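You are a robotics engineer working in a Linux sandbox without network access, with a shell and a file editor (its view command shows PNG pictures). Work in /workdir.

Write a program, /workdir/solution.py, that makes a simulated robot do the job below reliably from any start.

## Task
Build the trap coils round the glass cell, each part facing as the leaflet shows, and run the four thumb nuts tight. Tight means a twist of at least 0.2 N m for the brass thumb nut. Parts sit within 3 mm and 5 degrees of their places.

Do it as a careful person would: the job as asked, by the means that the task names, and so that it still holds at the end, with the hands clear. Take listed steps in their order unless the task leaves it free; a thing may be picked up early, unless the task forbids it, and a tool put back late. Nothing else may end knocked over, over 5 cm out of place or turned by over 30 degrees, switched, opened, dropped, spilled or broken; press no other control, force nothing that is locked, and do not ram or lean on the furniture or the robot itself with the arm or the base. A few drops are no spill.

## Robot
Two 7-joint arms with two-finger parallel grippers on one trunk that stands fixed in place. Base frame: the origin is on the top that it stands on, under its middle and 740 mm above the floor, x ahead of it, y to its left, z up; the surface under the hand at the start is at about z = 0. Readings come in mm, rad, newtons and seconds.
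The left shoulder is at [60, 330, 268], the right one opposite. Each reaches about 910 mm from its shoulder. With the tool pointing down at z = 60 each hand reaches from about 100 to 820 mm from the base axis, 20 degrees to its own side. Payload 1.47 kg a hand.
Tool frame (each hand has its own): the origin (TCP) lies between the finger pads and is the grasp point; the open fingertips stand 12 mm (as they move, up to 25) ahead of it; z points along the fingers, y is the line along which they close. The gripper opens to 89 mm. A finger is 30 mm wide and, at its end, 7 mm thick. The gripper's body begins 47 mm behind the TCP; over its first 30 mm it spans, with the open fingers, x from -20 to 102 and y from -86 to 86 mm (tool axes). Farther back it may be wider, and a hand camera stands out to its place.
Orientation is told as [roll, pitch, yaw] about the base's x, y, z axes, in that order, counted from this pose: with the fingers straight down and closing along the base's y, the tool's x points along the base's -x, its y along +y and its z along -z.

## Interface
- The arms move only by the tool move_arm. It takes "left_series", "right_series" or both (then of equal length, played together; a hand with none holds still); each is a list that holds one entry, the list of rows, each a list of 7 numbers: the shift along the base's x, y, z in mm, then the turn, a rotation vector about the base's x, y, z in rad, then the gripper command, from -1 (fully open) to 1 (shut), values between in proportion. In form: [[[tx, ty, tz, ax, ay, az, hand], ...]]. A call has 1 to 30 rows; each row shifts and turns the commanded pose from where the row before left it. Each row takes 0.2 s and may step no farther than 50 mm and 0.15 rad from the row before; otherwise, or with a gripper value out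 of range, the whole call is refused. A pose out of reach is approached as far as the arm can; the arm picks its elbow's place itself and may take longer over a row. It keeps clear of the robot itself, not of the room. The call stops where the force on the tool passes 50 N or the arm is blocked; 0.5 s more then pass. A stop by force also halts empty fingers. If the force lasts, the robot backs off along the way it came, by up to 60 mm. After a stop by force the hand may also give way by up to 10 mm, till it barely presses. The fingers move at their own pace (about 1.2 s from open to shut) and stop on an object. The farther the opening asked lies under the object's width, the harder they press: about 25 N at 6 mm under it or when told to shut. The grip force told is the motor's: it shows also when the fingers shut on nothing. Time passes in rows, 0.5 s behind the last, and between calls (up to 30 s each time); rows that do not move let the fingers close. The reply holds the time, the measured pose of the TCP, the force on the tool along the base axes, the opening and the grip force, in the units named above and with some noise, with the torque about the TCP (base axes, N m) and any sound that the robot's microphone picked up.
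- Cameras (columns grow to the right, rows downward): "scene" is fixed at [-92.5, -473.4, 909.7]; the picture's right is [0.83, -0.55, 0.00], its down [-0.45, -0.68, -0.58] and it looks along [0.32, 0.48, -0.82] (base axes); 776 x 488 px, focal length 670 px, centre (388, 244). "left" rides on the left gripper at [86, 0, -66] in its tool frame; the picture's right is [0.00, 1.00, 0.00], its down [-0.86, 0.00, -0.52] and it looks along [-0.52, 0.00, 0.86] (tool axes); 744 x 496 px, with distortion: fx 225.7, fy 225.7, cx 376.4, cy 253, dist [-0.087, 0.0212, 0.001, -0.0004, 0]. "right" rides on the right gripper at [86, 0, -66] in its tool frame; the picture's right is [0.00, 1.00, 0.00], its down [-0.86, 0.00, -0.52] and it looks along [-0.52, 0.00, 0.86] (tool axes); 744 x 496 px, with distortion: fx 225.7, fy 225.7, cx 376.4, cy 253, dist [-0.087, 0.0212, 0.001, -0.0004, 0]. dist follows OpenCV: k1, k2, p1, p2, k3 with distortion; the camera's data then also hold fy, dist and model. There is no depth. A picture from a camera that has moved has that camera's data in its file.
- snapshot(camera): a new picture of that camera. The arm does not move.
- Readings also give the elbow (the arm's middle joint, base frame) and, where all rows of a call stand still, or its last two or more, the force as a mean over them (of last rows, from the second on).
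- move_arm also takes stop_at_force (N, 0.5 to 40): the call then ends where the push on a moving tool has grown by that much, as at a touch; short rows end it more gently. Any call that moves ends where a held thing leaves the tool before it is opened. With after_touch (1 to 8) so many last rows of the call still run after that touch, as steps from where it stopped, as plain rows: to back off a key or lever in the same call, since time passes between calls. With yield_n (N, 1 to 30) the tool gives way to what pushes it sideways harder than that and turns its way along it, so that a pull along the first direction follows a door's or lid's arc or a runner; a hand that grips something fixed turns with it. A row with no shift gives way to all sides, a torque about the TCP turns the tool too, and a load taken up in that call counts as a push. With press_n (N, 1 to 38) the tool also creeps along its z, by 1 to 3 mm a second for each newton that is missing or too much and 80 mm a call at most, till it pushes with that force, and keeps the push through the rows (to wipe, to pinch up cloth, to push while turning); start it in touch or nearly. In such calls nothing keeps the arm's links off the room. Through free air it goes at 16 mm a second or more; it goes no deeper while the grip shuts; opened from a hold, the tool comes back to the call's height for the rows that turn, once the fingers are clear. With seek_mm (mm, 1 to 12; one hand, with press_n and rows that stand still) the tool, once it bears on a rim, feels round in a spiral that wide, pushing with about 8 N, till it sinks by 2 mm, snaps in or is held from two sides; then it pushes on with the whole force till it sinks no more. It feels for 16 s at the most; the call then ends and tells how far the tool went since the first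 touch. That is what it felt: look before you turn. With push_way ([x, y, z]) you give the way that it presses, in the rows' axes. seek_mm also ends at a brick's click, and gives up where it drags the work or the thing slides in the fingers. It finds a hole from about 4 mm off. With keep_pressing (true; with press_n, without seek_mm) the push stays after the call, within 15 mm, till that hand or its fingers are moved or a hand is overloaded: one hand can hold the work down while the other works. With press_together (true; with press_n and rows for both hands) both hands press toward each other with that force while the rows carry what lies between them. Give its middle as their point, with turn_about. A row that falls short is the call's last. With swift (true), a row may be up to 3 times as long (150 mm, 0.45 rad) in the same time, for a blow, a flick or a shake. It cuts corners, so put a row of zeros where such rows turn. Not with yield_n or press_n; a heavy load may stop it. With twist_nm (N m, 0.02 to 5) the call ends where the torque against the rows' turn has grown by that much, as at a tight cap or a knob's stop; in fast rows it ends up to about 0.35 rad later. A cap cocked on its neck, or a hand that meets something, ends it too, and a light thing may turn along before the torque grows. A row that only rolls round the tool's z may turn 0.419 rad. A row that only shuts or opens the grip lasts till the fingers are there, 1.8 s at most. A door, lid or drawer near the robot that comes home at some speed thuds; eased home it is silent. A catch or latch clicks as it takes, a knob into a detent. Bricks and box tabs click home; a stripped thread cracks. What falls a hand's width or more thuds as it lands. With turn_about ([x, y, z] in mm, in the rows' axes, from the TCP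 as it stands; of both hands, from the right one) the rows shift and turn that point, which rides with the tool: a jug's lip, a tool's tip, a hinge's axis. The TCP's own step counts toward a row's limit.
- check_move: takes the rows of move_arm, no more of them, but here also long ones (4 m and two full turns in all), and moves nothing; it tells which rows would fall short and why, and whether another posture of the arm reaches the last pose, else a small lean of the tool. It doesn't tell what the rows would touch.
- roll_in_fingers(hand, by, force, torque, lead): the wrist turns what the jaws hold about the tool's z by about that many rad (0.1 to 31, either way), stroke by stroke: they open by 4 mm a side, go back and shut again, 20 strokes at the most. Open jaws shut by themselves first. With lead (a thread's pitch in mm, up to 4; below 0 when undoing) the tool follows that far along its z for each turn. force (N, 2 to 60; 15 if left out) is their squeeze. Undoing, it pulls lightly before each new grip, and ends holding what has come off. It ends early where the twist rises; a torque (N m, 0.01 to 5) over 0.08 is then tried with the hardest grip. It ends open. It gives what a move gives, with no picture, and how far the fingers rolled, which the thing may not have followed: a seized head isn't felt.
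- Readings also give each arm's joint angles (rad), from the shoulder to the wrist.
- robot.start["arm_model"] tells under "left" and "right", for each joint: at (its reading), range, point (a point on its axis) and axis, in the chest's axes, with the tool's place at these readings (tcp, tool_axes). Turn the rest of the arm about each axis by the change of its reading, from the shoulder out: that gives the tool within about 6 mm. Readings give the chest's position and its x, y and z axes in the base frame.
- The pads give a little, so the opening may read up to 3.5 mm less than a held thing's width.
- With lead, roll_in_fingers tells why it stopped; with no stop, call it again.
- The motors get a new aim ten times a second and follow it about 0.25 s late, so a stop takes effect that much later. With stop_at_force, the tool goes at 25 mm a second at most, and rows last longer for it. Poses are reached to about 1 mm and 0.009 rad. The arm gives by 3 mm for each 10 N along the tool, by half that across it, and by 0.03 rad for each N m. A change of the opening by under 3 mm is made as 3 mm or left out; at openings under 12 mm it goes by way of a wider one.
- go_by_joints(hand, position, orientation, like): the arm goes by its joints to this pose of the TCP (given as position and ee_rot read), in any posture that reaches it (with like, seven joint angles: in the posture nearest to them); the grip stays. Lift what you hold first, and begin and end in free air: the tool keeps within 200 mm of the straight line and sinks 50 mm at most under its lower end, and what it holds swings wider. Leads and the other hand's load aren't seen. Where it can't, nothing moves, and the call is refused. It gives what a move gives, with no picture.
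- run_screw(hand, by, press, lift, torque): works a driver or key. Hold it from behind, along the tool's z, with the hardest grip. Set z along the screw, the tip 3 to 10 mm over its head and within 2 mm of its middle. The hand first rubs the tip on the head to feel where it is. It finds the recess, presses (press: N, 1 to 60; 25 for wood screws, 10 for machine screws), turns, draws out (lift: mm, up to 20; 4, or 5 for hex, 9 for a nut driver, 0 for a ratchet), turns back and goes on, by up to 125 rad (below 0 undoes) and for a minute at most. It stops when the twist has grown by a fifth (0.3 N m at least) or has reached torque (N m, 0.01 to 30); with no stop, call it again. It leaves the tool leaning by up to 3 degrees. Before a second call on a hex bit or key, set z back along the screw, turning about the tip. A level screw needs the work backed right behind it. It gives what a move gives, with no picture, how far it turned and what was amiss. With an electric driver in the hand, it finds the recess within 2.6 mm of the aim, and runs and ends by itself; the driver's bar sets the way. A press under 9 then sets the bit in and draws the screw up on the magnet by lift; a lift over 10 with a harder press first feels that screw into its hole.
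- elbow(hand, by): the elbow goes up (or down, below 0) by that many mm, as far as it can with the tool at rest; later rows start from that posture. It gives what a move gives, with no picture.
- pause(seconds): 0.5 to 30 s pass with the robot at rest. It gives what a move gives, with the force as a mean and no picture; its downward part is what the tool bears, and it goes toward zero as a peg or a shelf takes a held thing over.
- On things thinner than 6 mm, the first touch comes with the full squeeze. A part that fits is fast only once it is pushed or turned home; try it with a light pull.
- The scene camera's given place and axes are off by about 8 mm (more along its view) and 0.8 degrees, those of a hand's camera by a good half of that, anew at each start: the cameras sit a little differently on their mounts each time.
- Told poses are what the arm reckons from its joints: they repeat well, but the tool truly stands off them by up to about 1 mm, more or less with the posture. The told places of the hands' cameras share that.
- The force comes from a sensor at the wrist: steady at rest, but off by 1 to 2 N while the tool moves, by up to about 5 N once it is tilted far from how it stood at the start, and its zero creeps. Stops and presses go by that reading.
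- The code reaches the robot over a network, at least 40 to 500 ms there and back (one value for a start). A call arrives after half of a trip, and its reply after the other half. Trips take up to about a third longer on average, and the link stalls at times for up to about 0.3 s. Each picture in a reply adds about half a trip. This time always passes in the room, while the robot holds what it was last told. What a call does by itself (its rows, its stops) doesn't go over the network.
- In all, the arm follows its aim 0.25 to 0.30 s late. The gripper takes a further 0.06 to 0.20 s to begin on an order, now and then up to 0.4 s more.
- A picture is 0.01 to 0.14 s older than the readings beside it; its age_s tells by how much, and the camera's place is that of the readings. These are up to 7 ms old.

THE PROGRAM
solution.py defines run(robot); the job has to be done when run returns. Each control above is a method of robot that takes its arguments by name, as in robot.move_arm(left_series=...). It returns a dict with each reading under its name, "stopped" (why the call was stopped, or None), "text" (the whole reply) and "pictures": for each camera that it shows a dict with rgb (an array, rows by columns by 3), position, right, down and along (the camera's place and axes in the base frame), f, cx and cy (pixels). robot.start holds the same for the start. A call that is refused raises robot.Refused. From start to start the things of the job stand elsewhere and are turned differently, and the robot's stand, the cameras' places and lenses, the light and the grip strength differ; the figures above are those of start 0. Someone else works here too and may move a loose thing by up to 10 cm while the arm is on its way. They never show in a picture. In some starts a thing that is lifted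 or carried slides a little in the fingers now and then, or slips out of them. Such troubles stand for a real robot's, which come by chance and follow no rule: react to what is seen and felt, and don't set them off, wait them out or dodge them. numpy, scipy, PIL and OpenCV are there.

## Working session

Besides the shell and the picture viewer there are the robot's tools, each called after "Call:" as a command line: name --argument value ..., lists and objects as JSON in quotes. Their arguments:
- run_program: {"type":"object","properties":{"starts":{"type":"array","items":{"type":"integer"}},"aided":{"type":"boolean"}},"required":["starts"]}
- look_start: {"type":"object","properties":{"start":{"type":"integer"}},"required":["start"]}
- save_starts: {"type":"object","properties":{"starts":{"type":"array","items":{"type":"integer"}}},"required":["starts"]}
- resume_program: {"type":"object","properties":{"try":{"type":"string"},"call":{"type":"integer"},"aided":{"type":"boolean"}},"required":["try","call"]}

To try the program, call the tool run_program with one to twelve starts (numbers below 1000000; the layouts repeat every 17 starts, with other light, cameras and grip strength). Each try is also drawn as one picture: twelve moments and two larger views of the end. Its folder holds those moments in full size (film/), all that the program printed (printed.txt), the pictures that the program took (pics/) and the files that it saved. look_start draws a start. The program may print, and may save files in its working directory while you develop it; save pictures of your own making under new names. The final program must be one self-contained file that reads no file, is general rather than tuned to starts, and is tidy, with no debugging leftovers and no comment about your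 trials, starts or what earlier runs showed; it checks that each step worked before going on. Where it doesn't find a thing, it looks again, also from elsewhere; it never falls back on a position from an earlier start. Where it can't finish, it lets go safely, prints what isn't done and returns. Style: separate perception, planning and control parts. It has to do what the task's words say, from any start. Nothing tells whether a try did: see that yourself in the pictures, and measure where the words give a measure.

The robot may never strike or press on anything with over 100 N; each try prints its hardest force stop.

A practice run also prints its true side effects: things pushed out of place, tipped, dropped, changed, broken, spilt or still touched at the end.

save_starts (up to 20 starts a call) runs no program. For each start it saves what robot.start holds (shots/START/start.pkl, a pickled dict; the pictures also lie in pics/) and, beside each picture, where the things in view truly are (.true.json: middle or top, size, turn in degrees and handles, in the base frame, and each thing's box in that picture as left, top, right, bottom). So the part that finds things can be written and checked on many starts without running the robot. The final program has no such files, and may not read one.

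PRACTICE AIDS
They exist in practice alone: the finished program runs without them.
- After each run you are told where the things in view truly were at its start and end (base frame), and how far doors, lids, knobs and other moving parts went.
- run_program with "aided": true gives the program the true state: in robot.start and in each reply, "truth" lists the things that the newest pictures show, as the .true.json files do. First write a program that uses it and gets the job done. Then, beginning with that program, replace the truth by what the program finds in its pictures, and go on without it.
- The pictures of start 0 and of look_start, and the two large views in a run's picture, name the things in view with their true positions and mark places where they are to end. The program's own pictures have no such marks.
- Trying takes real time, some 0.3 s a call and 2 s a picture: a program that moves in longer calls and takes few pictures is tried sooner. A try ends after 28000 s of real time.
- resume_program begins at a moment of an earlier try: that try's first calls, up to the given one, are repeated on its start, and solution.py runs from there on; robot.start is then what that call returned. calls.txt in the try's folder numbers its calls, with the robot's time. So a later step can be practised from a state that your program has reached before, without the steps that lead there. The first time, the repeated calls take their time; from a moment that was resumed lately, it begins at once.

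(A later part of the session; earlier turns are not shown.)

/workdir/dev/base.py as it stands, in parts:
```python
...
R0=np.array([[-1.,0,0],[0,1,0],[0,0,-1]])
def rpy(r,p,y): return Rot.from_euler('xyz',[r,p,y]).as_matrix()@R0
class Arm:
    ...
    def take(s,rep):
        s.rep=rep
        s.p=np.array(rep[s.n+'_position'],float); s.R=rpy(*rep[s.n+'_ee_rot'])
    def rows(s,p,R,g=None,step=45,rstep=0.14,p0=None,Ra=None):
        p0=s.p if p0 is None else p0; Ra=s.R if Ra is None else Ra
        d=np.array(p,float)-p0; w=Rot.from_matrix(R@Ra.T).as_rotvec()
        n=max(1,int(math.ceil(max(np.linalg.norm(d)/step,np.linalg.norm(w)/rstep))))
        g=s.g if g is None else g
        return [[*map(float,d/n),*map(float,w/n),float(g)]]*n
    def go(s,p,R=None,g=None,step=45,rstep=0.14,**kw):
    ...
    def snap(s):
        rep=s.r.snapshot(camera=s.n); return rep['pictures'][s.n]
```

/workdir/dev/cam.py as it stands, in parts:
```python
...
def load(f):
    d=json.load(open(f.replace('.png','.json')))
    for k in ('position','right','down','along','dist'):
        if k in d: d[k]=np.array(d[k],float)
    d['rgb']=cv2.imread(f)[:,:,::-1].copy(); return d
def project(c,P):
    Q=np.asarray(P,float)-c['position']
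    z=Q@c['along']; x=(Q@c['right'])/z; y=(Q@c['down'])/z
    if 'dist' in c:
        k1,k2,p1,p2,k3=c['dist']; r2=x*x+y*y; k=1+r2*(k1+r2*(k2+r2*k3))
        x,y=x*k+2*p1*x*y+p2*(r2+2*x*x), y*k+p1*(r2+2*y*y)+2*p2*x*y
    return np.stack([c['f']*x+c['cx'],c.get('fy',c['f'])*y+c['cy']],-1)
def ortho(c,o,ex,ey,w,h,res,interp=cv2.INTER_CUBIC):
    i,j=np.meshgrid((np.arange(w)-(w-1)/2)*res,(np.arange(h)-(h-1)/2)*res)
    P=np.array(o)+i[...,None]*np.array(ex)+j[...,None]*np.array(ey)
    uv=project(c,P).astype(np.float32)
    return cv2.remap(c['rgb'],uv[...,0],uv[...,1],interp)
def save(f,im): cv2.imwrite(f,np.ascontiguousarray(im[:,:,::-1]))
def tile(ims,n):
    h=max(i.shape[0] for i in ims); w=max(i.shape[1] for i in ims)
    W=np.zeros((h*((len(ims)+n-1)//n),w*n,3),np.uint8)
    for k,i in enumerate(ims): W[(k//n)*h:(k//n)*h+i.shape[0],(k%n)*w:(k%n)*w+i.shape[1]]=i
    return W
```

View /tmp/a.png

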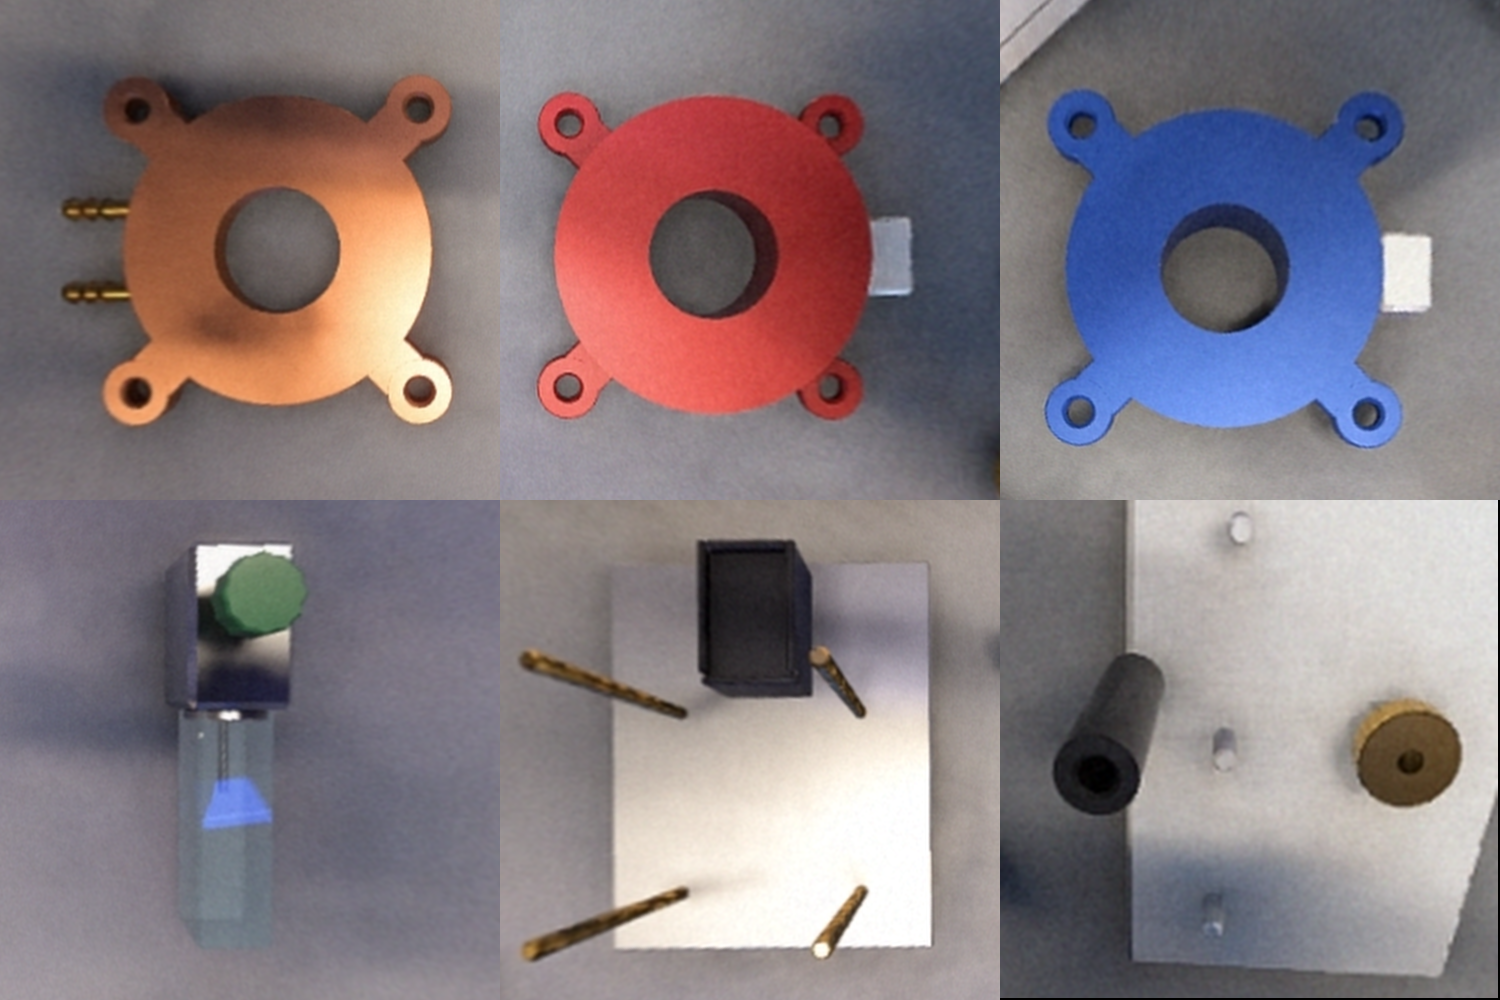

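```bash
cd /workdir/dev; cat > fit0.py <<'EOF'
import numpy as np, cv2, math, pickle
from scipy.spatial.transform import Rotation as Rot
from scipy.optimize import least_squares
from cam import *
from base import rpy
np.set_printoptions(precision=2,suppress=True,linewidth=170)
N=np.array([[0,1,0],[-0.8548,0,-0.5189],[-0.5189,0,0.8548]]).T
N=Rot.from_matrix(N).as_matrix()
def camera(l,arm,e,mode):
    c=dict(l[3])
    if mode=='tool':
        R=rpy(*l[2][arm+'_ee_rot']); p=np.array(l[2][arm+'_position'])+R@np.array([86.4,0,-66.5]); C=R@N
    else:
        C=Rot.from_matrix(np.stack([c['right'],c['down'],c['along']],1)).as_matrix(); R=C@N.T; p=c['position']
    C=R@Rot.from_rotvec(np.radians(e[3:6])).as_matrix()@N
    c['position']=p+R@e[:3]; c['right'],c['down'],c['along']=C.T
    return c
def rz(a): return Rot.from_euler('z',a,degrees=True).as_matrix()
def cyl(cx,cy,r,z0,z1,sign,eye,n,keep=None,side=None):
    a=np.arange(n)*2*np.pi/n; D=np.stack([np.cos(a),np.sin(a),0*a],1); P=np.array([cx,cy,0])+r*D
    if side is None: side=(np.sum((eye-P)*D,1)*sign>0)
    P[:,2]=np.where(side,z0,z1); T=np.stack([-D[:,1],D[:,0],0*a],1)
    k=np.ones(n,bool) if keep is None else keep(a)
    return P[k],T[k]
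def search(img,uv,nrm,sig):
    s=np.arange(-3*sig-1,3*sig+1.01,0.25)
    Q=(uv[:,None]+s[None,:,None]*nrm[:,None]).astype(np.float32)
    v=cv2.remap(img,Q[...,0],Q[...,1],cv2.INTER_CUBIC)
    g=np.linalg.norm(v[:,4:]-v[:,:-4],axis=2); s=s[2:-2]
    pk=np.zeros_like(g,bool); pk[:,1:-1]=(g[:,1:-1]>=g[:,:-2])&(g[:,1:-1]>g[:,2:])
    w=g*pk*np.exp(-s**2/(2*sig*sig)); k=np.clip(w.argmax(1),1,len(s)-2); i=np.arange(len(k))
    a,b,c=g[i,k-1],g[i,k],g[i,k+1]
    d=s[k]+0.25*np.clip(0.5*(a-c)/np.minimum(a-2*b+c,-1e-6),-1,1)
    ok=(w.max(1)>6)&(uv[:,0]>5)&(uv[:,0]<738)&(uv[:,1]>5)&(uv[:,1]<300)
    return d,ok
def fit(fn,x,free,imgs,sigs=(5,3,2,1.2,1,1),prior=None):
    x=dict(x)
    def pack(x): return np.concatenate([np.atleast_1d(x[k]).astype(float) for k in free])
    def unpack(v):
        y=dict(x); i=0
        for k in free:
            n=np.size(x[k]); y[k]=v[i:i+n] if np.ndim(x[k]) else v[i]; i+=n
        return y
    for sig in sigs:
        x0=dict(x); M=[]
        for (i,c,P,T) in fn(x,x0):
            uv=project(c,P); t=project(c,P+0.1*T)-uv; t/=np.linalg.norm(t,axis=1)[:,None]+1e-12; n=np.stack([t[:,1],-t[:,0]],1)
            d,ok=search(imgs[i],uv,n,sig); M.append((uv+d[:,None]*n,n,ok))
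        def res(v,split=False):
            y=unpack(v)
            r=[np.sum((project(c,P)-q)*n,1)[ok] for (i,c,P,T),(q,n,ok) in zip(fn(y,x0),M)]
            if split: return r
            return np.concatenate(r+([prior(y)] if prior else []))
        o=least_squares(res,pack(x),loss='cauchy',f_scale=sig*0.4,max_nfev=8,diff_step=None); x=unpack(o.x)
    return x,res(o.x,True)
def draw(c,P,k=3,im=None):
    im=cv2.resize(c['rgb'],None,fx=k,fy=k,interpolation=cv2.INTER_CUBIC) if im is None else im
    for u,v in project(c,P):
        if abs(u)<2000 and abs(v)<2000: cv2.circle(im,(int(round((u+.5)*k-.5)),int(round((v+.5)*k-.5))),1 if k>3 else 0,(0,255,0),-1)
    return im
EOF
cat > m1.py <<'EOF'
from fit0 import *
log=pickle.load(open('../runs/005_start4/log.pkl','rb'))
imgs=[cv2.GaussianBlur(l[3]['rgb'].astype(np.float32),(0,0),0.6) for l in log]
def ring(kind,x,eye):
    H={'p':8,'r':19,'b':19}[kind]; g=x['g'+kind]; ez={'p':(0,8),'r':(0,x['et']),'b':(19-x['et'],19)}[kind]
    keep=lambda a:(np.abs((np.degrees(a)%90)-45)>16)&(np.abs(np.cos(a))<0.93)|((np.cos(a)*(1 if kind=='p' else -1))>0.93)
    out=[cyl(0,0,g[0],0,H,1,eye,90,keep),cyl(0,0,g[1],0,H,-1,eye,40)]
    for k in range(4):
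        b=np.pi/4+k*np.pi/2; cx,cy=g[2]*np.sign(np.cos(b)),g[2]*np.sign(np.sin(b))
        out.append(cyl(cx,cy,g[3],*ez,1,eye,24,lambda a:np.cos(a-b)>-0.3))
    return np.concatenate([o[0] for o in out]),np.concatenate([o[1] for o in out])
obs=[(0,'r'),(0,'b'),(0,'p1'),(0,'p2'),(1,'p1'),(1,'p2'),(2,'p1'),(2,'b'),(3,'r'),(3,'p2'),(4,'r'),(4,'b'),(4,'p1'),(5,'p1'),(6,'p1'),(8,'p2'),(9,'p2'),(10,'p1'),
 (17,'r'),(17,'b'),(18,'r'),(18,'b'),(19,'b'),(19,'r'),(20,'b'),(21,'b'),(22,'b')]
def c0(x,y,a,o): return np.array([x+o*math.cos(math.radians(a)),y+o*math.sin(math.radians(a)),a])
for mode in ('tool','cam'):
    def fn(x,x0):
        out=[]
        for i,o in obs:
            arm='left' if i<17 else 'right'; key=o+('R' if i>=17 else '')
            c=camera(log[i],arm,x[arm],mode); c0_=camera(log[i],arm,x0[arm],mode)
            eye=rz(x0[key][2]).T@(c0_['position']-[*x0[key][:2],0])
            P,T=ring(o[0],x,eye); R=rz(x[key][2])
            out.append((i,c,P@R.T+[*x[key][:2],0],T@R.T))
        return out
    x=dict(left=np.zeros(6),right=np.zeros(6),r=c0(276,-92,-75,-4.2),b=c0(430,-77,-134,-4.2),p1=c0(405,345,-92,6.2),p2=c0(228,279,11,6.2),et=4.0)
    x['rR']=x['r'];x['bR']=x['b']; t=dict(x)
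    for k in 'prb': x['g'+k]=np.array([44,18,40,9.5])
    x,r=fit(fn,x,['left','right','r','b','p1','p2','rR','bR'],imgs,(6,4,3,2))
    x,r=fit(fn,x,list(x),imgs,(1.5,1,1))
    print(mode)
    for k,v in x.items(): print('  ',k,v,v-t[k] if k in('r','b','p1','p2','rR','bR') else '')
    print('  med abs',np.array([np.median(np.abs(a)) if len(a) else 0 for a in r]))
    pickle.dump(x,open(f'/tmp/x_{mode}.pkl','wb'))
EOF
time python3 m1.py
```

```text
tool
   left [-1.29  0.26 -0.46  0.07  0.05  0.17] 
   right [-5.72 -0.02  1.9  -0.24  0.15  0.06] 
   r [274.32 -87.88 -75.22] [-0.59  0.06 -0.22]
   b [ 432.58  -73.37 -134.24] [-0.34  0.61 -0.24]
   p1 [404.13 338.86 -91.87] [-0.66  0.05  0.13]
   p2 [234.24 279.63  11.48] [ 0.16 -0.55  0.48]
   et 4.64971974381873 
   rR [275.15 -87.8  -75.2 ] [ 0.24  0.14 -0.2 ]
   bR [ 433.88  -73.68 -134.51] [ 0.96  0.3  -0.51]
   gp [43.42 17.84 39.87  9.07] 
   gr [43.87 17.88 39.88  9.33] 
   gb [43.92 17.92 39.99  9.26] 
  med abs [0.19 0.26 0.13 0.16 0.21 0.17 0.   0.15 0.21 0.14 0.21 0.22 0.31 0.16 0.21 0.37 0.21 0.25 0.18 0.34 0.22 0.15 0.22 0.12 0.19 0.16 0.46]
cam
   left [-1.43  0.24 -0.7   0.07 -0.07  0.2 ] 
   right [-5.81  0.05  1.51 -0.17  0.06 -0.02] 
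   r [275.   -87.53 -75.2 ] [ 0.09  0.41 -0.2 ]
   b [ 433.15  -73.26 -134.36] [ 0.23  0.72 -0.36]
   p1 [404.97 339.28 -91.92] [0.19 0.48 0.08]
   p2 [234.81 280.01  11.44] [ 0.72 -0.17  0.44]
   et 4.544453779288702 
   rR [274.52 -87.14 -75.25] [-0.39  0.81 -0.25]
   bR [ 433.39  -72.97 -134.48] [ 0.47  1.01 -0.48]
   gp [43.5  17.87 39.92  9.08] 
   gr [43.92 17.89 39.9   9.36] 
   gb [43.98 17.91 40.    9.28] 
  med abs [0.21 0.24 0.12 0.16 0.24 0.16 0.   0.28 0.15 0.17 0.18 0.18 0.16 0.16 0.2  0.16 0.16 0.21 0.2  0.23 0.18 0.17 0.2  0.17 0.2  0.17 0.75]
real	0m36.710s
user	0m43.402s
sys	0m0.384s
```

```bash
cd /workdir/dev
cat > m2.py <<'EOF'
from fit0 import *
log=pickle.load(open('../runs/005_start4/log.pkl','rb'))
X=pickle.load(open('/tmp/x_cam.pkl','rb'))
for f in ('005','008','010','012','014','017','019'):
    log.append((0,0,0,load(f'../runs/003_start4/pics/{f}_left.png')))
cams=[camera(l,'',X['right' if 17<=i<23 else 'left'],'cam') for i,l in enumerate(log)]
imgs=[cv2.GaussianBlur(l[3]['rgb'].astype(np.float32),(0,0),0.6) for l in log]
def seg(a,b,n):
    a=np.array(a,float);b=np.array(b,float); t=(np.arange(n)+.5)/n
    return a+t[:,None]*(b-a),np.tile((b-a)/np.linalg.norm(b-a),(n,1))
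def box(lo,hi,eye,n=12,sil=None):
    B=np.array([lo,hi],float); out=[]
    for ax in range(3):
        u,v=(ax+1)%3,(ax+2)%3
        for i in (0,1):
            for j in (0,1):
                fu=(eye[u]-sil[i][u])*(2*i-1)>0; fv=(eye[v]-sil[j][v])*(2*j-1)>0
                if fu!=fv:
                    a=np.zeros(3);a[u]=B[i,u];a[v]=B[j,v];b=a.copy();a[ax]=B[0,ax];b[ax]=B[1,ax]; out.append(seg(a,b,n))
    return out
def shaft(cx,cy,r,z0,z1,eye,n):
    d=eye[:2]-[cx,cy]; d/=np.linalg.norm(d); s=np.array([-d[1],d[0]])
    return [seg([*(np.array([cx,cy])+k*r*s),z0],[*(np.array([cx,cy])+k*r*s),z1],n) for k in (1,-1)]
def cat(o): return np.concatenate([a[0] for a in o]),np.concatenate([a[1] for a in o])
def run(model,x,views,sigs,show,k=3,w=110):
    def fn(x,x0):
        out=[]
        for i in views:
            eye=rz(x0['p'][2]).T@(cams[i]['position']-[*x0['p'][:2],0]); P,T=cat(model(x,x0,eye)); R=rz(x['p'][2])
            out.append((i,cams[i],P@R.T+[*x['p'][:2],0],T@R.T))
        return out
    x,r=fit(fn,x,[k for k in x if not k.startswith('_')],imgs,sigs); print(x,np.array([np.median(np.abs(a)) if len(a) else 0 for a in r]))
    ims=[]
    for i,c,P,T in fn(x,x):
        if i in show:
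            u,v=np.median(project(c,P),0); im=draw(c,P,k); ims.append(cv2.getRectSubPix(im,(2*w*k,2*w*k),(u*k,v*k)))
    return ims
def stand(x,x0,eye):
    f=lambda b:([-b[0],b[1],0],[b[0],b[2],b[3]])
    o=box(*f(x['b']),eye,20,f(x0['b']))
    g=lambda x:([-x['c'][0],x['c'][1],x['b'][3]],[x['c'][0],x['c'][2],x['c'][3]])
    o+=box(*g(x),eye,12,g(x0))
    a,r,h=x['r']
    for sx in(1,-1):
        for sy in (1,-1):
            o+=shaft(sx*a,sy*a,r,20,108,eye,16)
            d=np.arctan2(sy*40-eye[1],sx*40-eye[0]); o.append(cyl(sx*a,sy*a,r,h,h,1,eye,12,lambda t:np.cos(t-d)>0.5))
    return o
if __name__=='__main__':
    ims=run(stand,dict(p=np.array([365,97,-90.]),b=np.array([72,-67,107,14.]),c=np.array([19,47,103,50.]),r=np.array([40,3,114.])),[0,1,2,3,4],(3,2,1.5,1,1),[1,4],3,120)
    def cell(x,x0,eye):
        f=lambda b:([-b[0],b[1],0],[b[0],59,b[2]])
        g=lambda b:([-b[0],-59,b[1]],[b[0],8,b[2]])
        o=box(*f(x['b']),eye,14,f(x0['b']))+box(*g(x['g']),eye,14,g(x0['g']))
        o.append(cyl(0,x['k'][0],x['k'][1],x['k'][2],x['k'][3],1,eye,30))
        return o
    ims+=run(cell,dict(p=np.array([248,458,83.]),b=np.array([15,12,30.]),g=np.array([11,4,26.]),k=np.array([39,11,36,44.])),[5,7,8,9],(3,2,1.5,1,1),[5,9],6,60)
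    save('/tmp/a.png',tile(ims,2))
EOF
time python3 m2.py
```

```text
{'p': array([363.94,  96.75, -89.73]), 'b': array([ 70.4 , -64.52, 106.28,  21.18]), 'c': array([ 18.6 ,  46.82, 101.37,  53.83]), 'r': array([ 39.9 ,   2.81, 112.54])} [0.2  0.23 0.24 0.17 0.17]
{'p': array([248.31, 457.82,  82.66]), 'b': array([13.14, 13.1 , 29.65]), 'g': array([10.64,  2.96, 25.18]), 'k': array([41.02, 10.59, 34.77, 42.89])} [0.   0.21 0.29 0.44]
real	0m3.550s
user	0m4.271s
sys	0m0.433s
```

View /tmp/a.png

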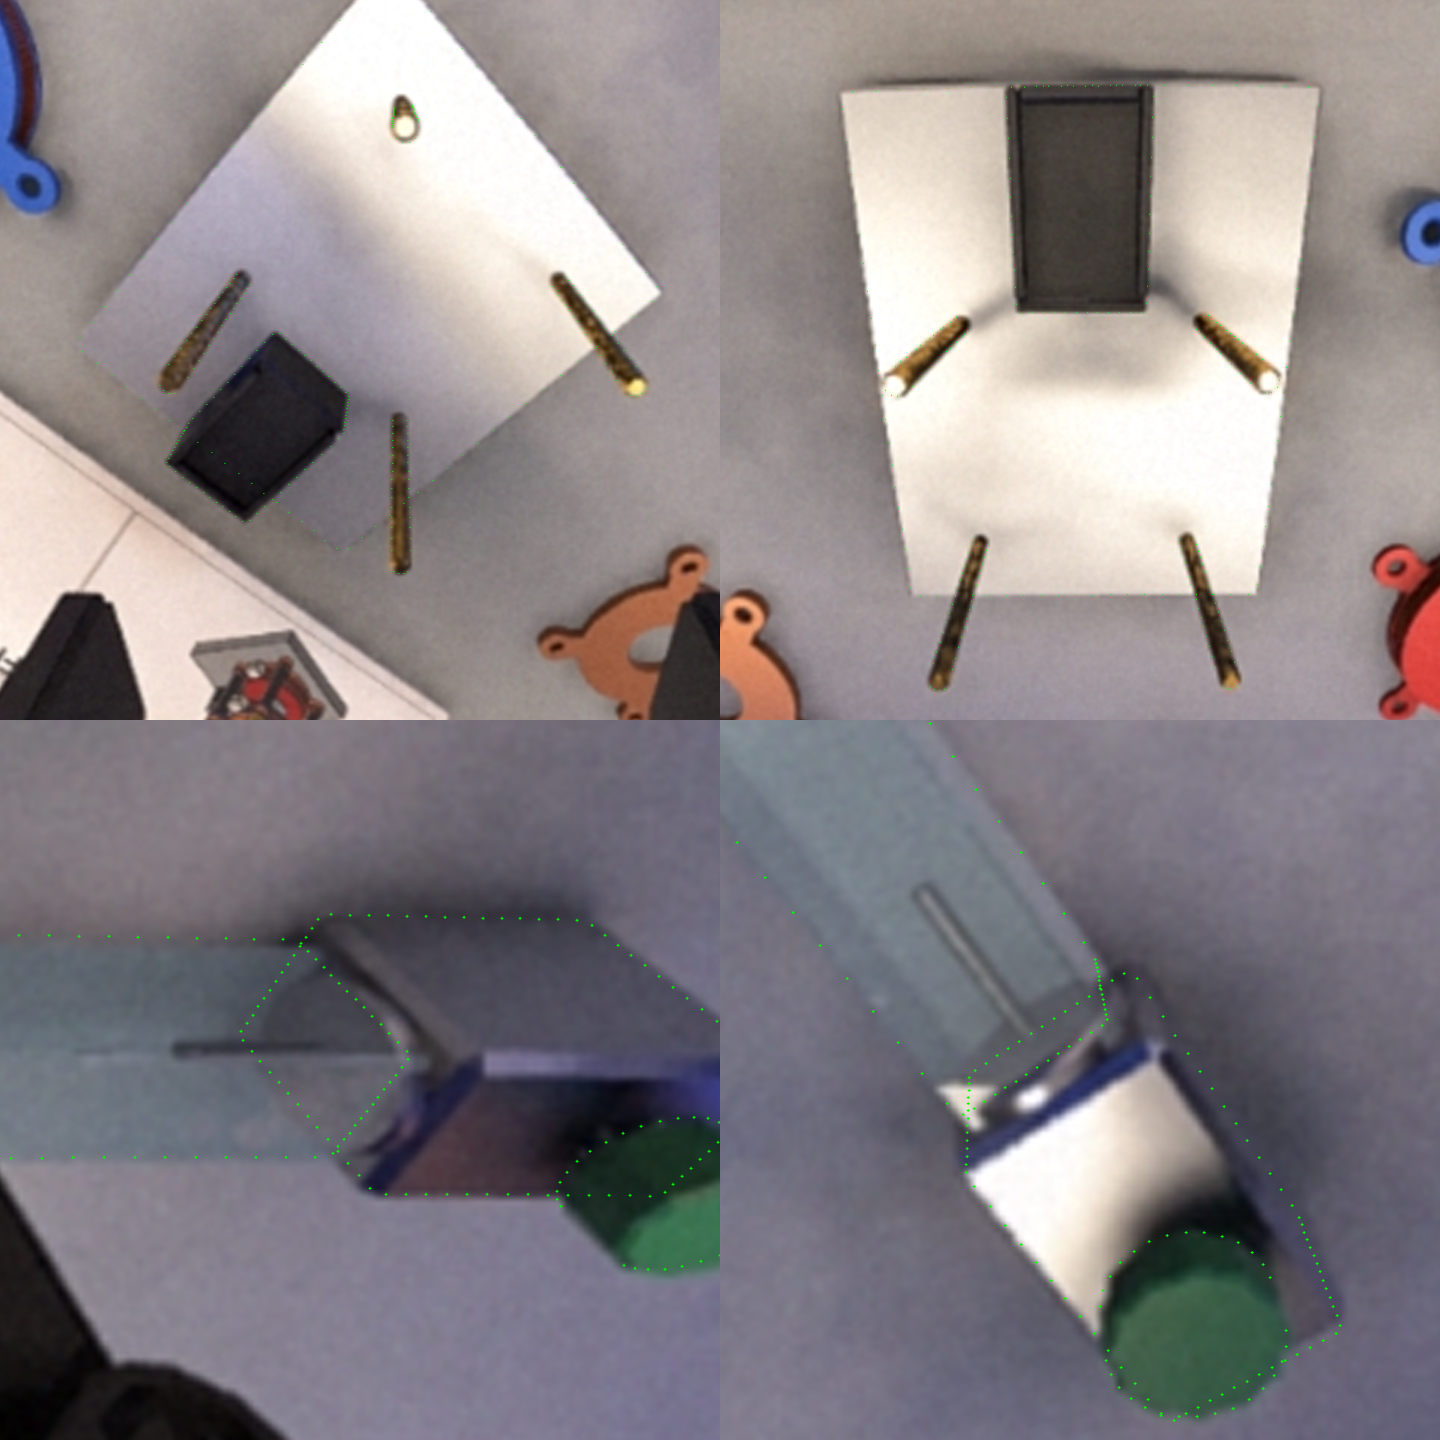

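```bash
cd /workdir
cat > dev/e1.py <<'EOF'
def run(robot):
    L=Arm(robot,'left'); Rr=Arm(robot,'right')
    log=[]
    def raw(rows,**kw):
        rep=robot.move_arm(left_series=[rows],**kw); L.take(rep)
        print(rows[0][:6],len(rows),'->',rep['clock'],rep['left_position'],rep['left_ee_rot'],rep['left_ft_force']); return rep
    Z=[0,0,0,0,0,0,-1]
    raw([[-20,10,-10,0,0,0,-1]]); raw([Z]); raw([Z])
    for i in range(5): raw([[0.3,0,0,0,0,0,-1]])
    for i in range(5): raw([[-0.3,0,0,0,0,0,-1]])
    for i in range(4): raw([[0,0.5,0,0,0,0,-1]])
    for i in range(4): raw([[0,-0.5,0,0,0,0,-1]])
    for i in range(3):
        raw([[0,0,-10,0,0,0,-1]]*3); raw([[0,0,10,0,0,0,-1]]*3)
    for i in range(3): raw([[0,0,0,0,0,0.004,-1]])
    for i in range(3): raw([[0,0,0,0,0,-0.004,-1]])
    raw([[0,0,-2,0,0,0,-1]]*10,stop_at_force=5)
    Rr.go([330,-230,280],rpy(0,0,1.57)); Rr.go([330,-130,270],rpy(0.9,0,0)@R0@rpy(0,0,1.57))
    for yaw,gs in ((0,(-1,)),(1.57,(-1,-0.2,0.4,1)),(0.0,(0.4,))):
        L.go([330,60,230],rpy(0,0,yaw))
        for g in gs:
            L.g=g; rep=robot.move_arm(left_series=[[[0,0,0,0,0,0,g]]]); L.take(rep)
            log.append((yaw,g,rep,robot.snapshot(camera='right')['pictures']['right'],L.snap()))
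    pickle.dump(log,open('log.pkl','wb'))
EOF
cat dev/base.py dev/e1.py > solution.py
```

```text
(no output)
```

Call:
run_program --starts '[4]'

```text
start 4: the program ran to its end; ended at 56 s after 57 calls; force stops 0; side effects: none; picture: runs/006_start4/film.png
truly, at the start (base frame, mm): coil stand middle [385.0, 97.0, 57.0], turned -90.0 degrees; copper cooling plate middle [228.0, 279.0, 4.0], turned 11.0 degrees; red coil middle [276.0, -92.0, 10.0], turned -75.0 degrees; glass vacuum cell middle [248.0, 458.0, 22.0], turned 83.0 degrees; blue coil middle [430.0, -77.0, 10.0], turned -134.0 degrees; copper cooling plate middle [405.0, 345.0, 4.0], turned -92.0 degrees; black spacer middle [399.0, -294.0, 37.0], turned -158.0 degrees; black spacer middle [184.0, -172.0, 29.0], turned -98.0 degrees; black spacer middle [250.0, -334.0, 29.0], turned -23.0 degrees; black spacer middle [448.0, -351.0, 29.0], turned 1.0 degrees; brass thumb nut middle [185.0, 74.0, 8.0], turned -90.0 degrees; brass thumb nut middle [415.0, -225.0, 16.0], turned -13.0 degrees; brass thumb nut middle [128.0, -227.0, 8.0], turned -53.0 degrees; brass thumb nut middle [238.0, -203.0, 8.0], turned -78.0 degrees; peg board middle [390.0, -243.0, 12.0], turned -94.0 degrees; coil leaflet middle [619.0, 90.0, 133.0], turned -90.0 degrees
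truly, at the end (base frame, mm): coil stand middle [385.0, 97.0, 57.0], turned -90.0 degrees; copper cooling plate middle [228.0, 279.0, 4.0], turned 11.0 degrees; red coil middle [276.0, -92.0, 10.0], turned -75.0 degrees; glass vacuum cell middle [248.0, 458.0, 22.0], turned 83.0 degrees; blue coil middle [430.0, -77.0, 10.0], turned -134.0 degrees; copper cooling plate middle [405.0, 345.0, 4.0], turned -92.0 degrees; black spacer middle [399.0, -294.0, 37.0], turned -158.0 degrees; black spacer middle [184.0, -172.0, 29.0], turned -98.0 degrees; black spacer middle [250.0, -334.0, 29.0], turned -23.0 degrees; black spacer middle [448.0, -351.0, 29.0], turned 1.0 degrees; brass thumb nut middle [185.0, 74.0, 8.0], turned -90.0 degrees; brass thumb nut middle [415.0, -225.0, 16.0], turned -13.0 degrees; brass thumb nut middle [128.0, -227.0, 8.0], turned -53.0 degrees; brass thumb nut middle [238.0, -203.0, 8.0], turned -78.0 degrees; peg board middle [390.0, -243.0, 12.0], turned -94.0 degrees; coil leaflet middle [619.0, 90.0, 133.0], turned -90.0 degrees
 260.1] [0.0, 0.0, 0.0] [0.4, 0.0, 0.0]
[0.3, 0, 0, 0, 0, 0] 1 -> 6.0 [409.4, 184.1, 259.8] [0.0, 0.0, 0.002] [0.2, -0.2, 0.1]
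[0.3, 0, 0, 0, 0, 0] 1 -> 6.9 [409.4, 184.2, 259.7] [0.0, 0.0, 0.0] [0.1, 0.1, 0.0]
[-0.3, 0, 0, 0, 0, 0] 1 -> 7.8 [409.4, 184.2, 259.7] [0.0, 0.0, 0.0] [0.1, 0.1, 0.1]
[-0.3, 0, 0, 0, 0, 0] 1 -> 8.6 [409.4, 184.2, 259.7] [0.0, 0.0, 0.0] [0.1, 0.2, 0.2]
[-0.3, 0, 0, 0, 0, 0] 1 -> 9.5 [408.7, 184.8, 259.7] [0.0, 0.002, 0.0] [0.1, -0.1, -0.1]
[-0.3, 0, 0, 0, 0, 0] 1 -> 10.3 [408.7, 184.7, 259.8] [0.0, 0.0, 0.0] [0.0, 0.3, 0.2]
[-0.3, 0, 0, 0, 0, 0] 1 -> 11.2 [408.7, 184.7, 259.8] [0.0, 0.0, 0.0] [0.1, 0.2, 0.1]
[0, 0.5, 0, 0, 0, 0] 1 -> 12.1 [408.7, 184.7, 259.8] [0.0, 0.0, 0.0] [0.1, 0.1, 0.1]
[0, 0.5, 0, 0, 0, 0] 1 -> 12.9 [408.1, 185.4, 259.9] [0.0, 0.002, 0.0] [0.2, 0.1, 0.3]
[0, 0.5, 0, 0, 0, 0] 1 -> 13.8 [408.2, 185.3, 259.9] [0.0, 0.0, 0.0] [0.1, 0.0, 0.1]
[0, 0.5, 0, 0, 0, 0] 1 -> 14.7 [408.1, 186.9, 259.8] [0.0, 0.0, 0.0] [0.1, 0.1, 0.1]
[0, -0.5, 0, 0, 0, 0] 1 -> 15.5 [407.9, 185.6, 259.7] [0.0, 0.002, 0.002] [-0.2, 0.0, 0.0]
[0, -0.5, 0, 0, 0, 0] 1 -> 16.4 [407.9, 185.6, 259.7] [0.0, 0.0, 0.0] [0.0, 0.0, -0.1]
[0, -0.5, 0, 0, 0, 0] 1 -> 17.3 [407.9, 185.7, 259.7] [0.0, 0.0, 0.0] [0.2, 0.0, 0.0]
[0, -0.5, 0, 0, 0, 0] 1 -> 18.1 [408.8, 184.6, 259.6] [0.0, 0.0, 0.0] [0.1, 0.1, -0.1]
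[0, 0, -10, 0, 0, 0] 3 -> 19.4 [407.9, 184.4, 229.8] [0.0, 0.002, 0.002] [-0.1, 0.1, -0.3]
[0, 0, 10, 0, 0, 0] 3 -> 20.7 [407.9, 184.6, 260.7] [0.0, 0.0, 0.0] [0.1, -0.1, -0.1]
[0, 0, -10, 0, 0, 0] 3 -> 21.9 [407.8, 184.4, 230.0] [0.002, 0.002, 0.002] [0.1, 0.0, 0.2]
[0, 0, 10, 0, 0, 0] 3 -> 23.2 [407.9, 185.0, 260.0] [0.0, 0.0, 0.0] [0.1, 0.0, -0.4]
[0, 0, -10, 0, 0, 0] 3 -> 24.5 [408.1, 184.9, 229.5] [0.002, 0.002, 0.002] [0.1, 0.1, 0.0]
[0, 0, 10, 0, 0, 0] 3 -> 25.7 [408.5, 184.5, 260.2] [0.0, 0.0, 0.0] [0.1, -0.1, -0.1]
[0, 0, 0, 0, 0, 0.004] 1 -> 26.6 [408.4, 184.6, 259.8] [0.0, 0.002, 0.0] [0.0, 0.2, -0.2]
[0, 0, 0, 0, 0, 0.004] 1 -> 27.5 [408.4, 184.6, 259.8] [0.0, 0.002, 0.01] [0.0, 0.0, 0.0]
[0, 0, 0, 0, 0, 0.004] 1 -> 28.3 [408.4, 184.6, 259.8] [0.0, 0.002, 0.009] [-0.1, 0.1, -0.3]
[0, 0, 0, 0, 0, -0.004] 1 -> 29.2 [408.4, 184.5, 259.8] [0.0, 0.0, 0.009] [0.1, 0.0, -0.1]
[0, 0, 0, 0, 0, -0.004] 1 -> 30.1 [408.4, 184.5, 259.8] [0.0, 0.002, 0.009] [0.0, 0.0, -0.2]
[0, 0, 0, 0, 0, -0.004] 1 -> 30.9 [408.4, 184.6, 259.8] [0.0, 0.002, 0.0] [0.0, 0.0, -0.2]
[0, 0, -2, 0, 0, 0] 10 -> 33.7 [408.2, 184.5, 240.3] [0.0, 0.0, 0.002] [0.1, 0.1, 0.2]
```

```bash
cd /workdir/dev; cat > m3.py <<'EOF'
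from fit0 import *
log=pickle.load(open('../runs/006_start4/log.pkl','rb'))
X=pickle.load(open('/tmp/x_cam.pkl','rb'))
ims=[]
for k in (0,1,2,3):
    yaw,g,rep,pr,pl=log[k]
    c=camera((0,0,0,pr),'',X['right'],'cam'); p=np.array(rep['left_position'])+[.6,.1,0]; print(yaw,g,rep['left_gripper_width'],c['position'],p)
    off=0 if k else -45
    im=ortho(c,p+[0,off*0,70],[1,0,0],[0,0,-1],700,600,0.4)
    im=(255*(im/255.)**0.6).astype(np.uint8).copy()
    for x in range(-120,140,20):
        u=int(349.5+x/0.4); cv2.line(im,(u,0),(u,600),(255,255,0) if x==0 else (0,200,0),1) if x%40==0 else None; cv2.putText(im,str(x),(u+2,595),0,0.35,(255,255,255))
    for z in range(-40,200,20):
        v=int(299.5-(z-70)/0.4); cv2.line(im,(0,v),(700,v),(255,255,0) if z==0 else (0,200,0),1) if z%40==0 else None; cv2.putText(im,str(z),(2,v-2),0,0.35,(255,255,255))
    ims.append(im)
save('/tmp/a.png',tile(ims,2))
EOF
python3 m3.py
```

```text
0 -1 88.8 [ 327.76 -289.3   314.96] [330.4  60.2 229.7]
1.57 -1 88.8 [ 327.66 -289.3   314.96] [330.7  60.3 229.3]
1.57 -0.2 52.8 [ 327.66 -289.3   314.96] [330.8  60.2 229.3]
1.57 0.4 26.7 [ 327.66 -289.3   314.96] [330.7  60.2 229.3]
```

View /tmp/a.png

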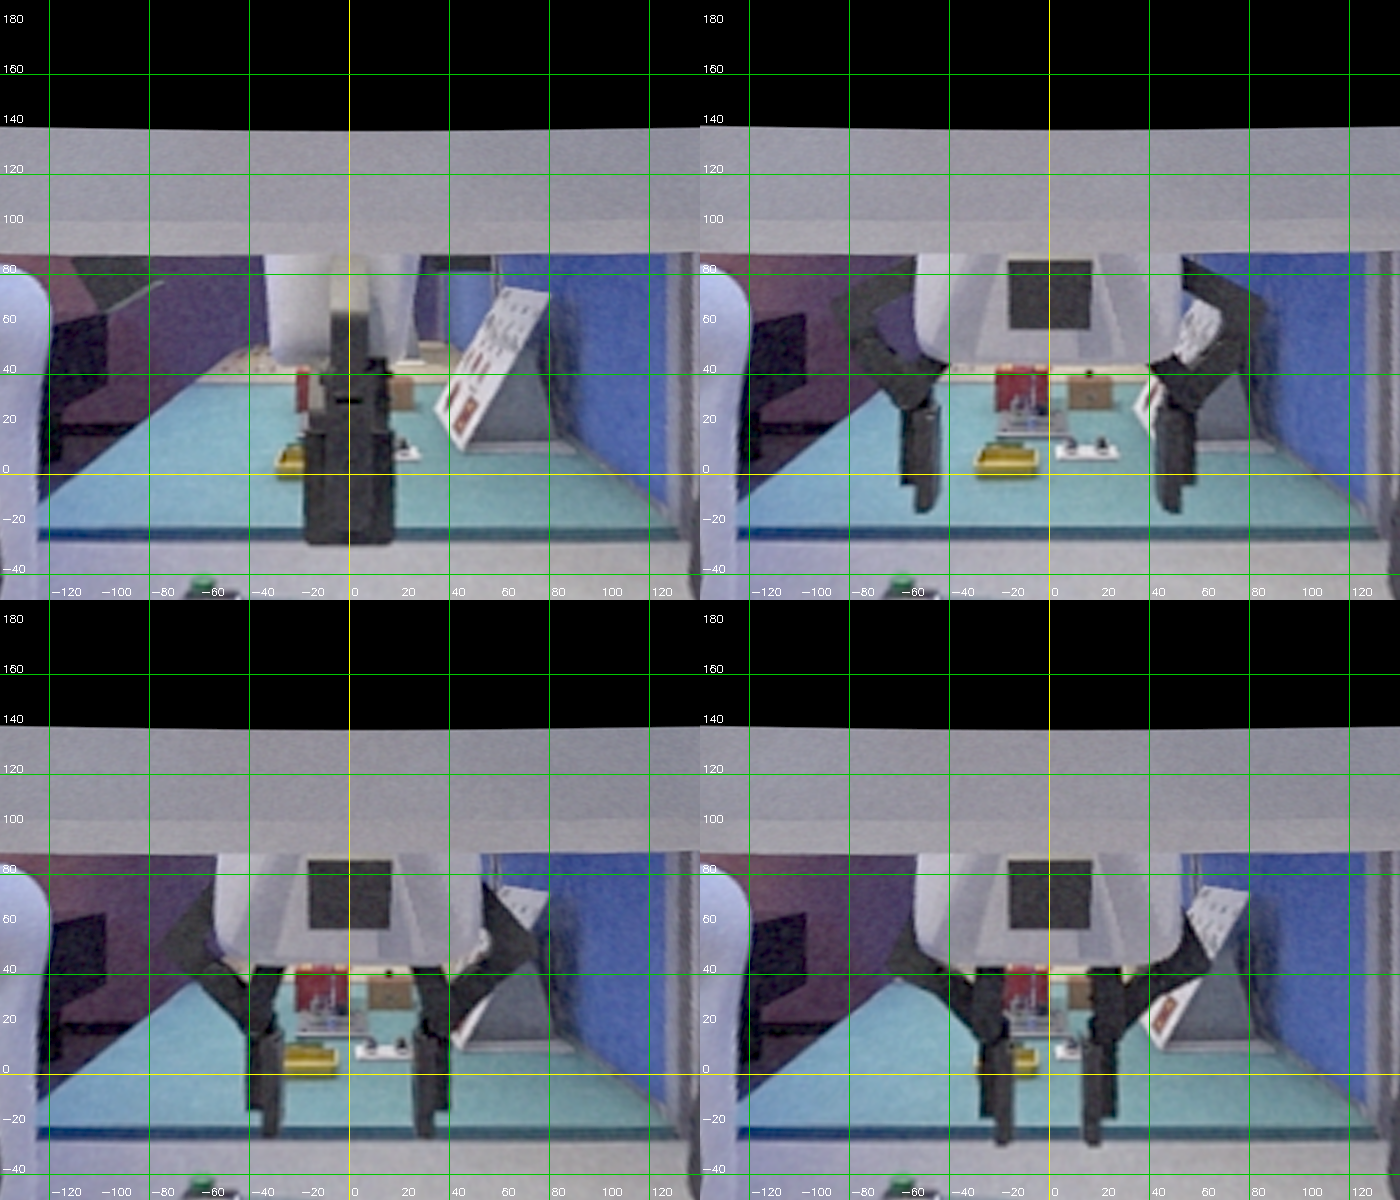

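```bash
cd /workdir
cat > dev/base.py <<'EOF'
import numpy as np, cv2, math, time, pickle, os
from scipy.spatial.transform import Rotation as Rot
np.set_printoptions(precision=2,suppress=True,linewidth=170)
R0=np.array([[-1.,0,0],[0,1,0],[0,0,-1]])
def rpy(r,p,y): return Rot.from_euler('xyz',[r,p,y]).as_matrix()@R0
def rv(R): return Rot.from_matrix(R).as_rotvec()
def rz(a): return Rot.from_euler('z',a).as_matrix()
LOG=[]
class Arm:
    def __init__(s,robot,name,b=(0,0,0)):
        s.r=robot; s.n=name; s.b=np.array(b,float); s.take(robot.start); s.g=1-robot.start[name+'_gripper_width']/44.4; s.g=max(-1,min(1,s.g)); s.sync()
        if robot.start[name+'_finger_force']>5: s.g=1
        s.sh=np.array([60,330 if name=='left' else -330])
    def sync(s): s.cp=s.p.copy(); s.cR=s.R.copy()
    def take(s,rep):
        s.rep=rep
        s.p=np.array(rep[s.n+'_position'],float)+s.b; s.R=rpy(*rep[s.n+'_ee_rot']); s.F=np.array(rep[s.n+'_ft_force']); s.M=np.array(rep[s.n+'_ft_torque']); s.w=rep[s.n+'_gripper_width']; s.q=rep[s.n+'_joint angles']
    def say(s,t): print(f"{s.rep['clock']:6.1f} {t}: p{s.p} r{s.rep[s.n+'_ee_rot']} F{s.F} M{s.M} w{s.w} f{s.rep[s.n+'_finger_force']}",s.rep['stopped'] or '',s.extra())
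    def extra(s): return {k:v for k,v in s.rep.items() if not k.startswith(('left','right','chest')) and k not in('clock','text','stopped','pictures')} or ''
    def play(s,rows,**kw):
        for i in range(0,len(rows),30):
            ch=[[float(v) for v in r] for r in rows[i:i+30]]
            rep=s.r.move_arm(**{s.n+'_series':[ch]},**kw); s.take(rep)
            for r in ch: s.cp=s.cp+r[:3]; s.cR=Rot.from_rotvec(r[3:6]).as_matrix()@s.cR
            if rep['stopped'] or np.linalg.norm(s.cp-s.p)>4: s.sync()
            if rep['stopped']: break
        return rep
    def go(s,p,R=None,g=None,step=45,rstep=0.14,**kw):
        R=s.cR if R is None else R
        if g is not None: s.g=g
        d=np.array(p,float)-s.cp; w=rv(R@s.cR.T)
        n=max(1,int(math.ceil(max(np.linalg.norm(d)/step,np.linalg.norm(w)/rstep))))
        return s.play([[*d/n,*w/n,s.g]]*n,**kw)
    def by(s,d,**kw): return s.go(s.cp+d,**kw)
    def az(s,p): return math.atan2(p[1]-s.sh[1],p[0]-s.sh[0])
    def fly(s,p,yaw,g=None):
        if g is not None: s.g=g
        y0=math.atan2(-s.cR[1,0],-s.cR[0,0]); r0=(y0-s.az(s.cp)-(s.q[6]+math.pi)+math.pi)%(2*math.pi)-math.pi+s.q[6]+math.pi
        r1=(yaw-s.az(p))%(2*math.pi); dy=r1-r0+s.az(p)-s.az(s.cp); d=np.array(p,float)-s.cp
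        n=max(1,int(math.ceil(max(np.linalg.norm(d)/45,abs(dy)/0.14))))
        s.play([[*d/n,0,0,dy/n,s.g]]*n)
        if np.linalg.norm(rv(rpy(0,0,yaw)@s.cR.T))>1e-3 or np.linalg.norm(s.cp-p)>0.1: print('fly fix',s.rep['text'][-300:] if s.rep['stopped'] else ''); s.go(p,rpy(0,0,yaw))
    def grip(s,w):
        s.g=1-w/44.4; return s.play([[0,0,0,0,0,0,s.g]])
    def settle(s,p,R,tol=0.35):
        s.go(p,R)
        for i in range(6):
            e=p-s.p; w=rv(R@s.R.T)
            if np.linalg.norm(e[:2])<tol and abs(w[2])<0.005: break
            s.play([[e[0]*.7,e[1]*.7,4,0,0,w[2]*.7,s.g],[0,0,-4,0,0,0,s.g]])
        print('   settle',i,p-s.p,rv(R@s.R.T)*1000)
    def snap(s,tag=''):
        p=s.r.snapshot(camera=s.n)['pictures'][s.n]; LOG.append((tag,s.n,s.rep,p)); pickle.dump(LOG,open('log.pkl','wb')); return p
S=np.array([363.94,96.75,0]); SY=math.radians(-89.73)
def st(x,y,z): return S+rz(SY)@[x,y,z]
EOF
cat > dev/e1.py <<'EOF'
def ring(A,c,ztip,rel,h):
    a=math.radians(c[2]); p=np.array([c[0],c[1],0])+rz(a)@[0,-27,ztip+24.4]
    A.fly([p[0],p[1],200],a+rel,1-41/44.4); A.settle(p+[0,0,h+4],rpy(0,0,a+rel),.6); A.go(p,step=8,stop_at_force=8); A.say('down')
    A.grip(0); A.say('grip'); A.snap('grip'); A.by([0,0,20],step=10); A.say('lift'); A.go([p[0],p[1],200]); A.say('up'); A.snap('up')
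    q=st(0,-27,114+ztip+24.4+3)
    A.fly([q[0],q[1],200],SY+rel); A.settle(q,rpy(0,0,SY+rel)); A.snap('hover'); A.say('hover')
    A.by([0,0,-14],step=2,stop_at_force=6); A.say('enter')
    A.by([0,0,-90],step=5,stop_at_force=8); A.say('slide'); A.snap('seat')
    A.grip(41); A.say('open'); A.go([A.cp[0],A.cp[1],200]); A.say('out'); A.snap('out')
def run(robot):
    L=Arm(robot,'left',(0.6,0.1,0)); Rr=Arm(robot,'right',(-0.6,1.0,0))
    Rr.go([300,-480,300])
    ring(L,(404.97,339.28,-91.92),1.2,math.pi,8)
    L.fly([300,480,300],1.5)
    ring(Rr,(275.0,-87.53,-75.2),2,0,19)
    Rr.fly([300,-480,300],1.5)
    a=math.radians(82.66); p=np.array([248.31,457.82,0])+rz(a)@[0,35.5,12+24.6]
    L.fly([p[0],p[1],200],a+math.pi/2,1-50/44.4); L.settle(p+[0,0,35],rpy(0,0,a+math.pi/2),.6); L.go(p,step=8,stop_at_force=8); L.grip(0); L.say('grip'); L.snap('grip')
    L.go([p[0],p[1],200]); L.say('up'); L.snap('up')
    q=st(0,74.3,54+12+24.6+3); L.fly([q[0],q[1],200],SY+math.pi/2); L.settle(q,rpy(0,0,SY+math.pi/2)); L.snap('hover'); L.say('hover')
    L.by([0,0,-20],step=2,stop_at_force=5); L.say('enter'); L.snap('seat'); L.grip(44); L.go([q[0],q[1],200]); L.snap('out')
    L.fly([300,480,300],1.5)
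EOF
cat dev/base.py dev/e1.py > solution.py
```

```text
(no output)
```

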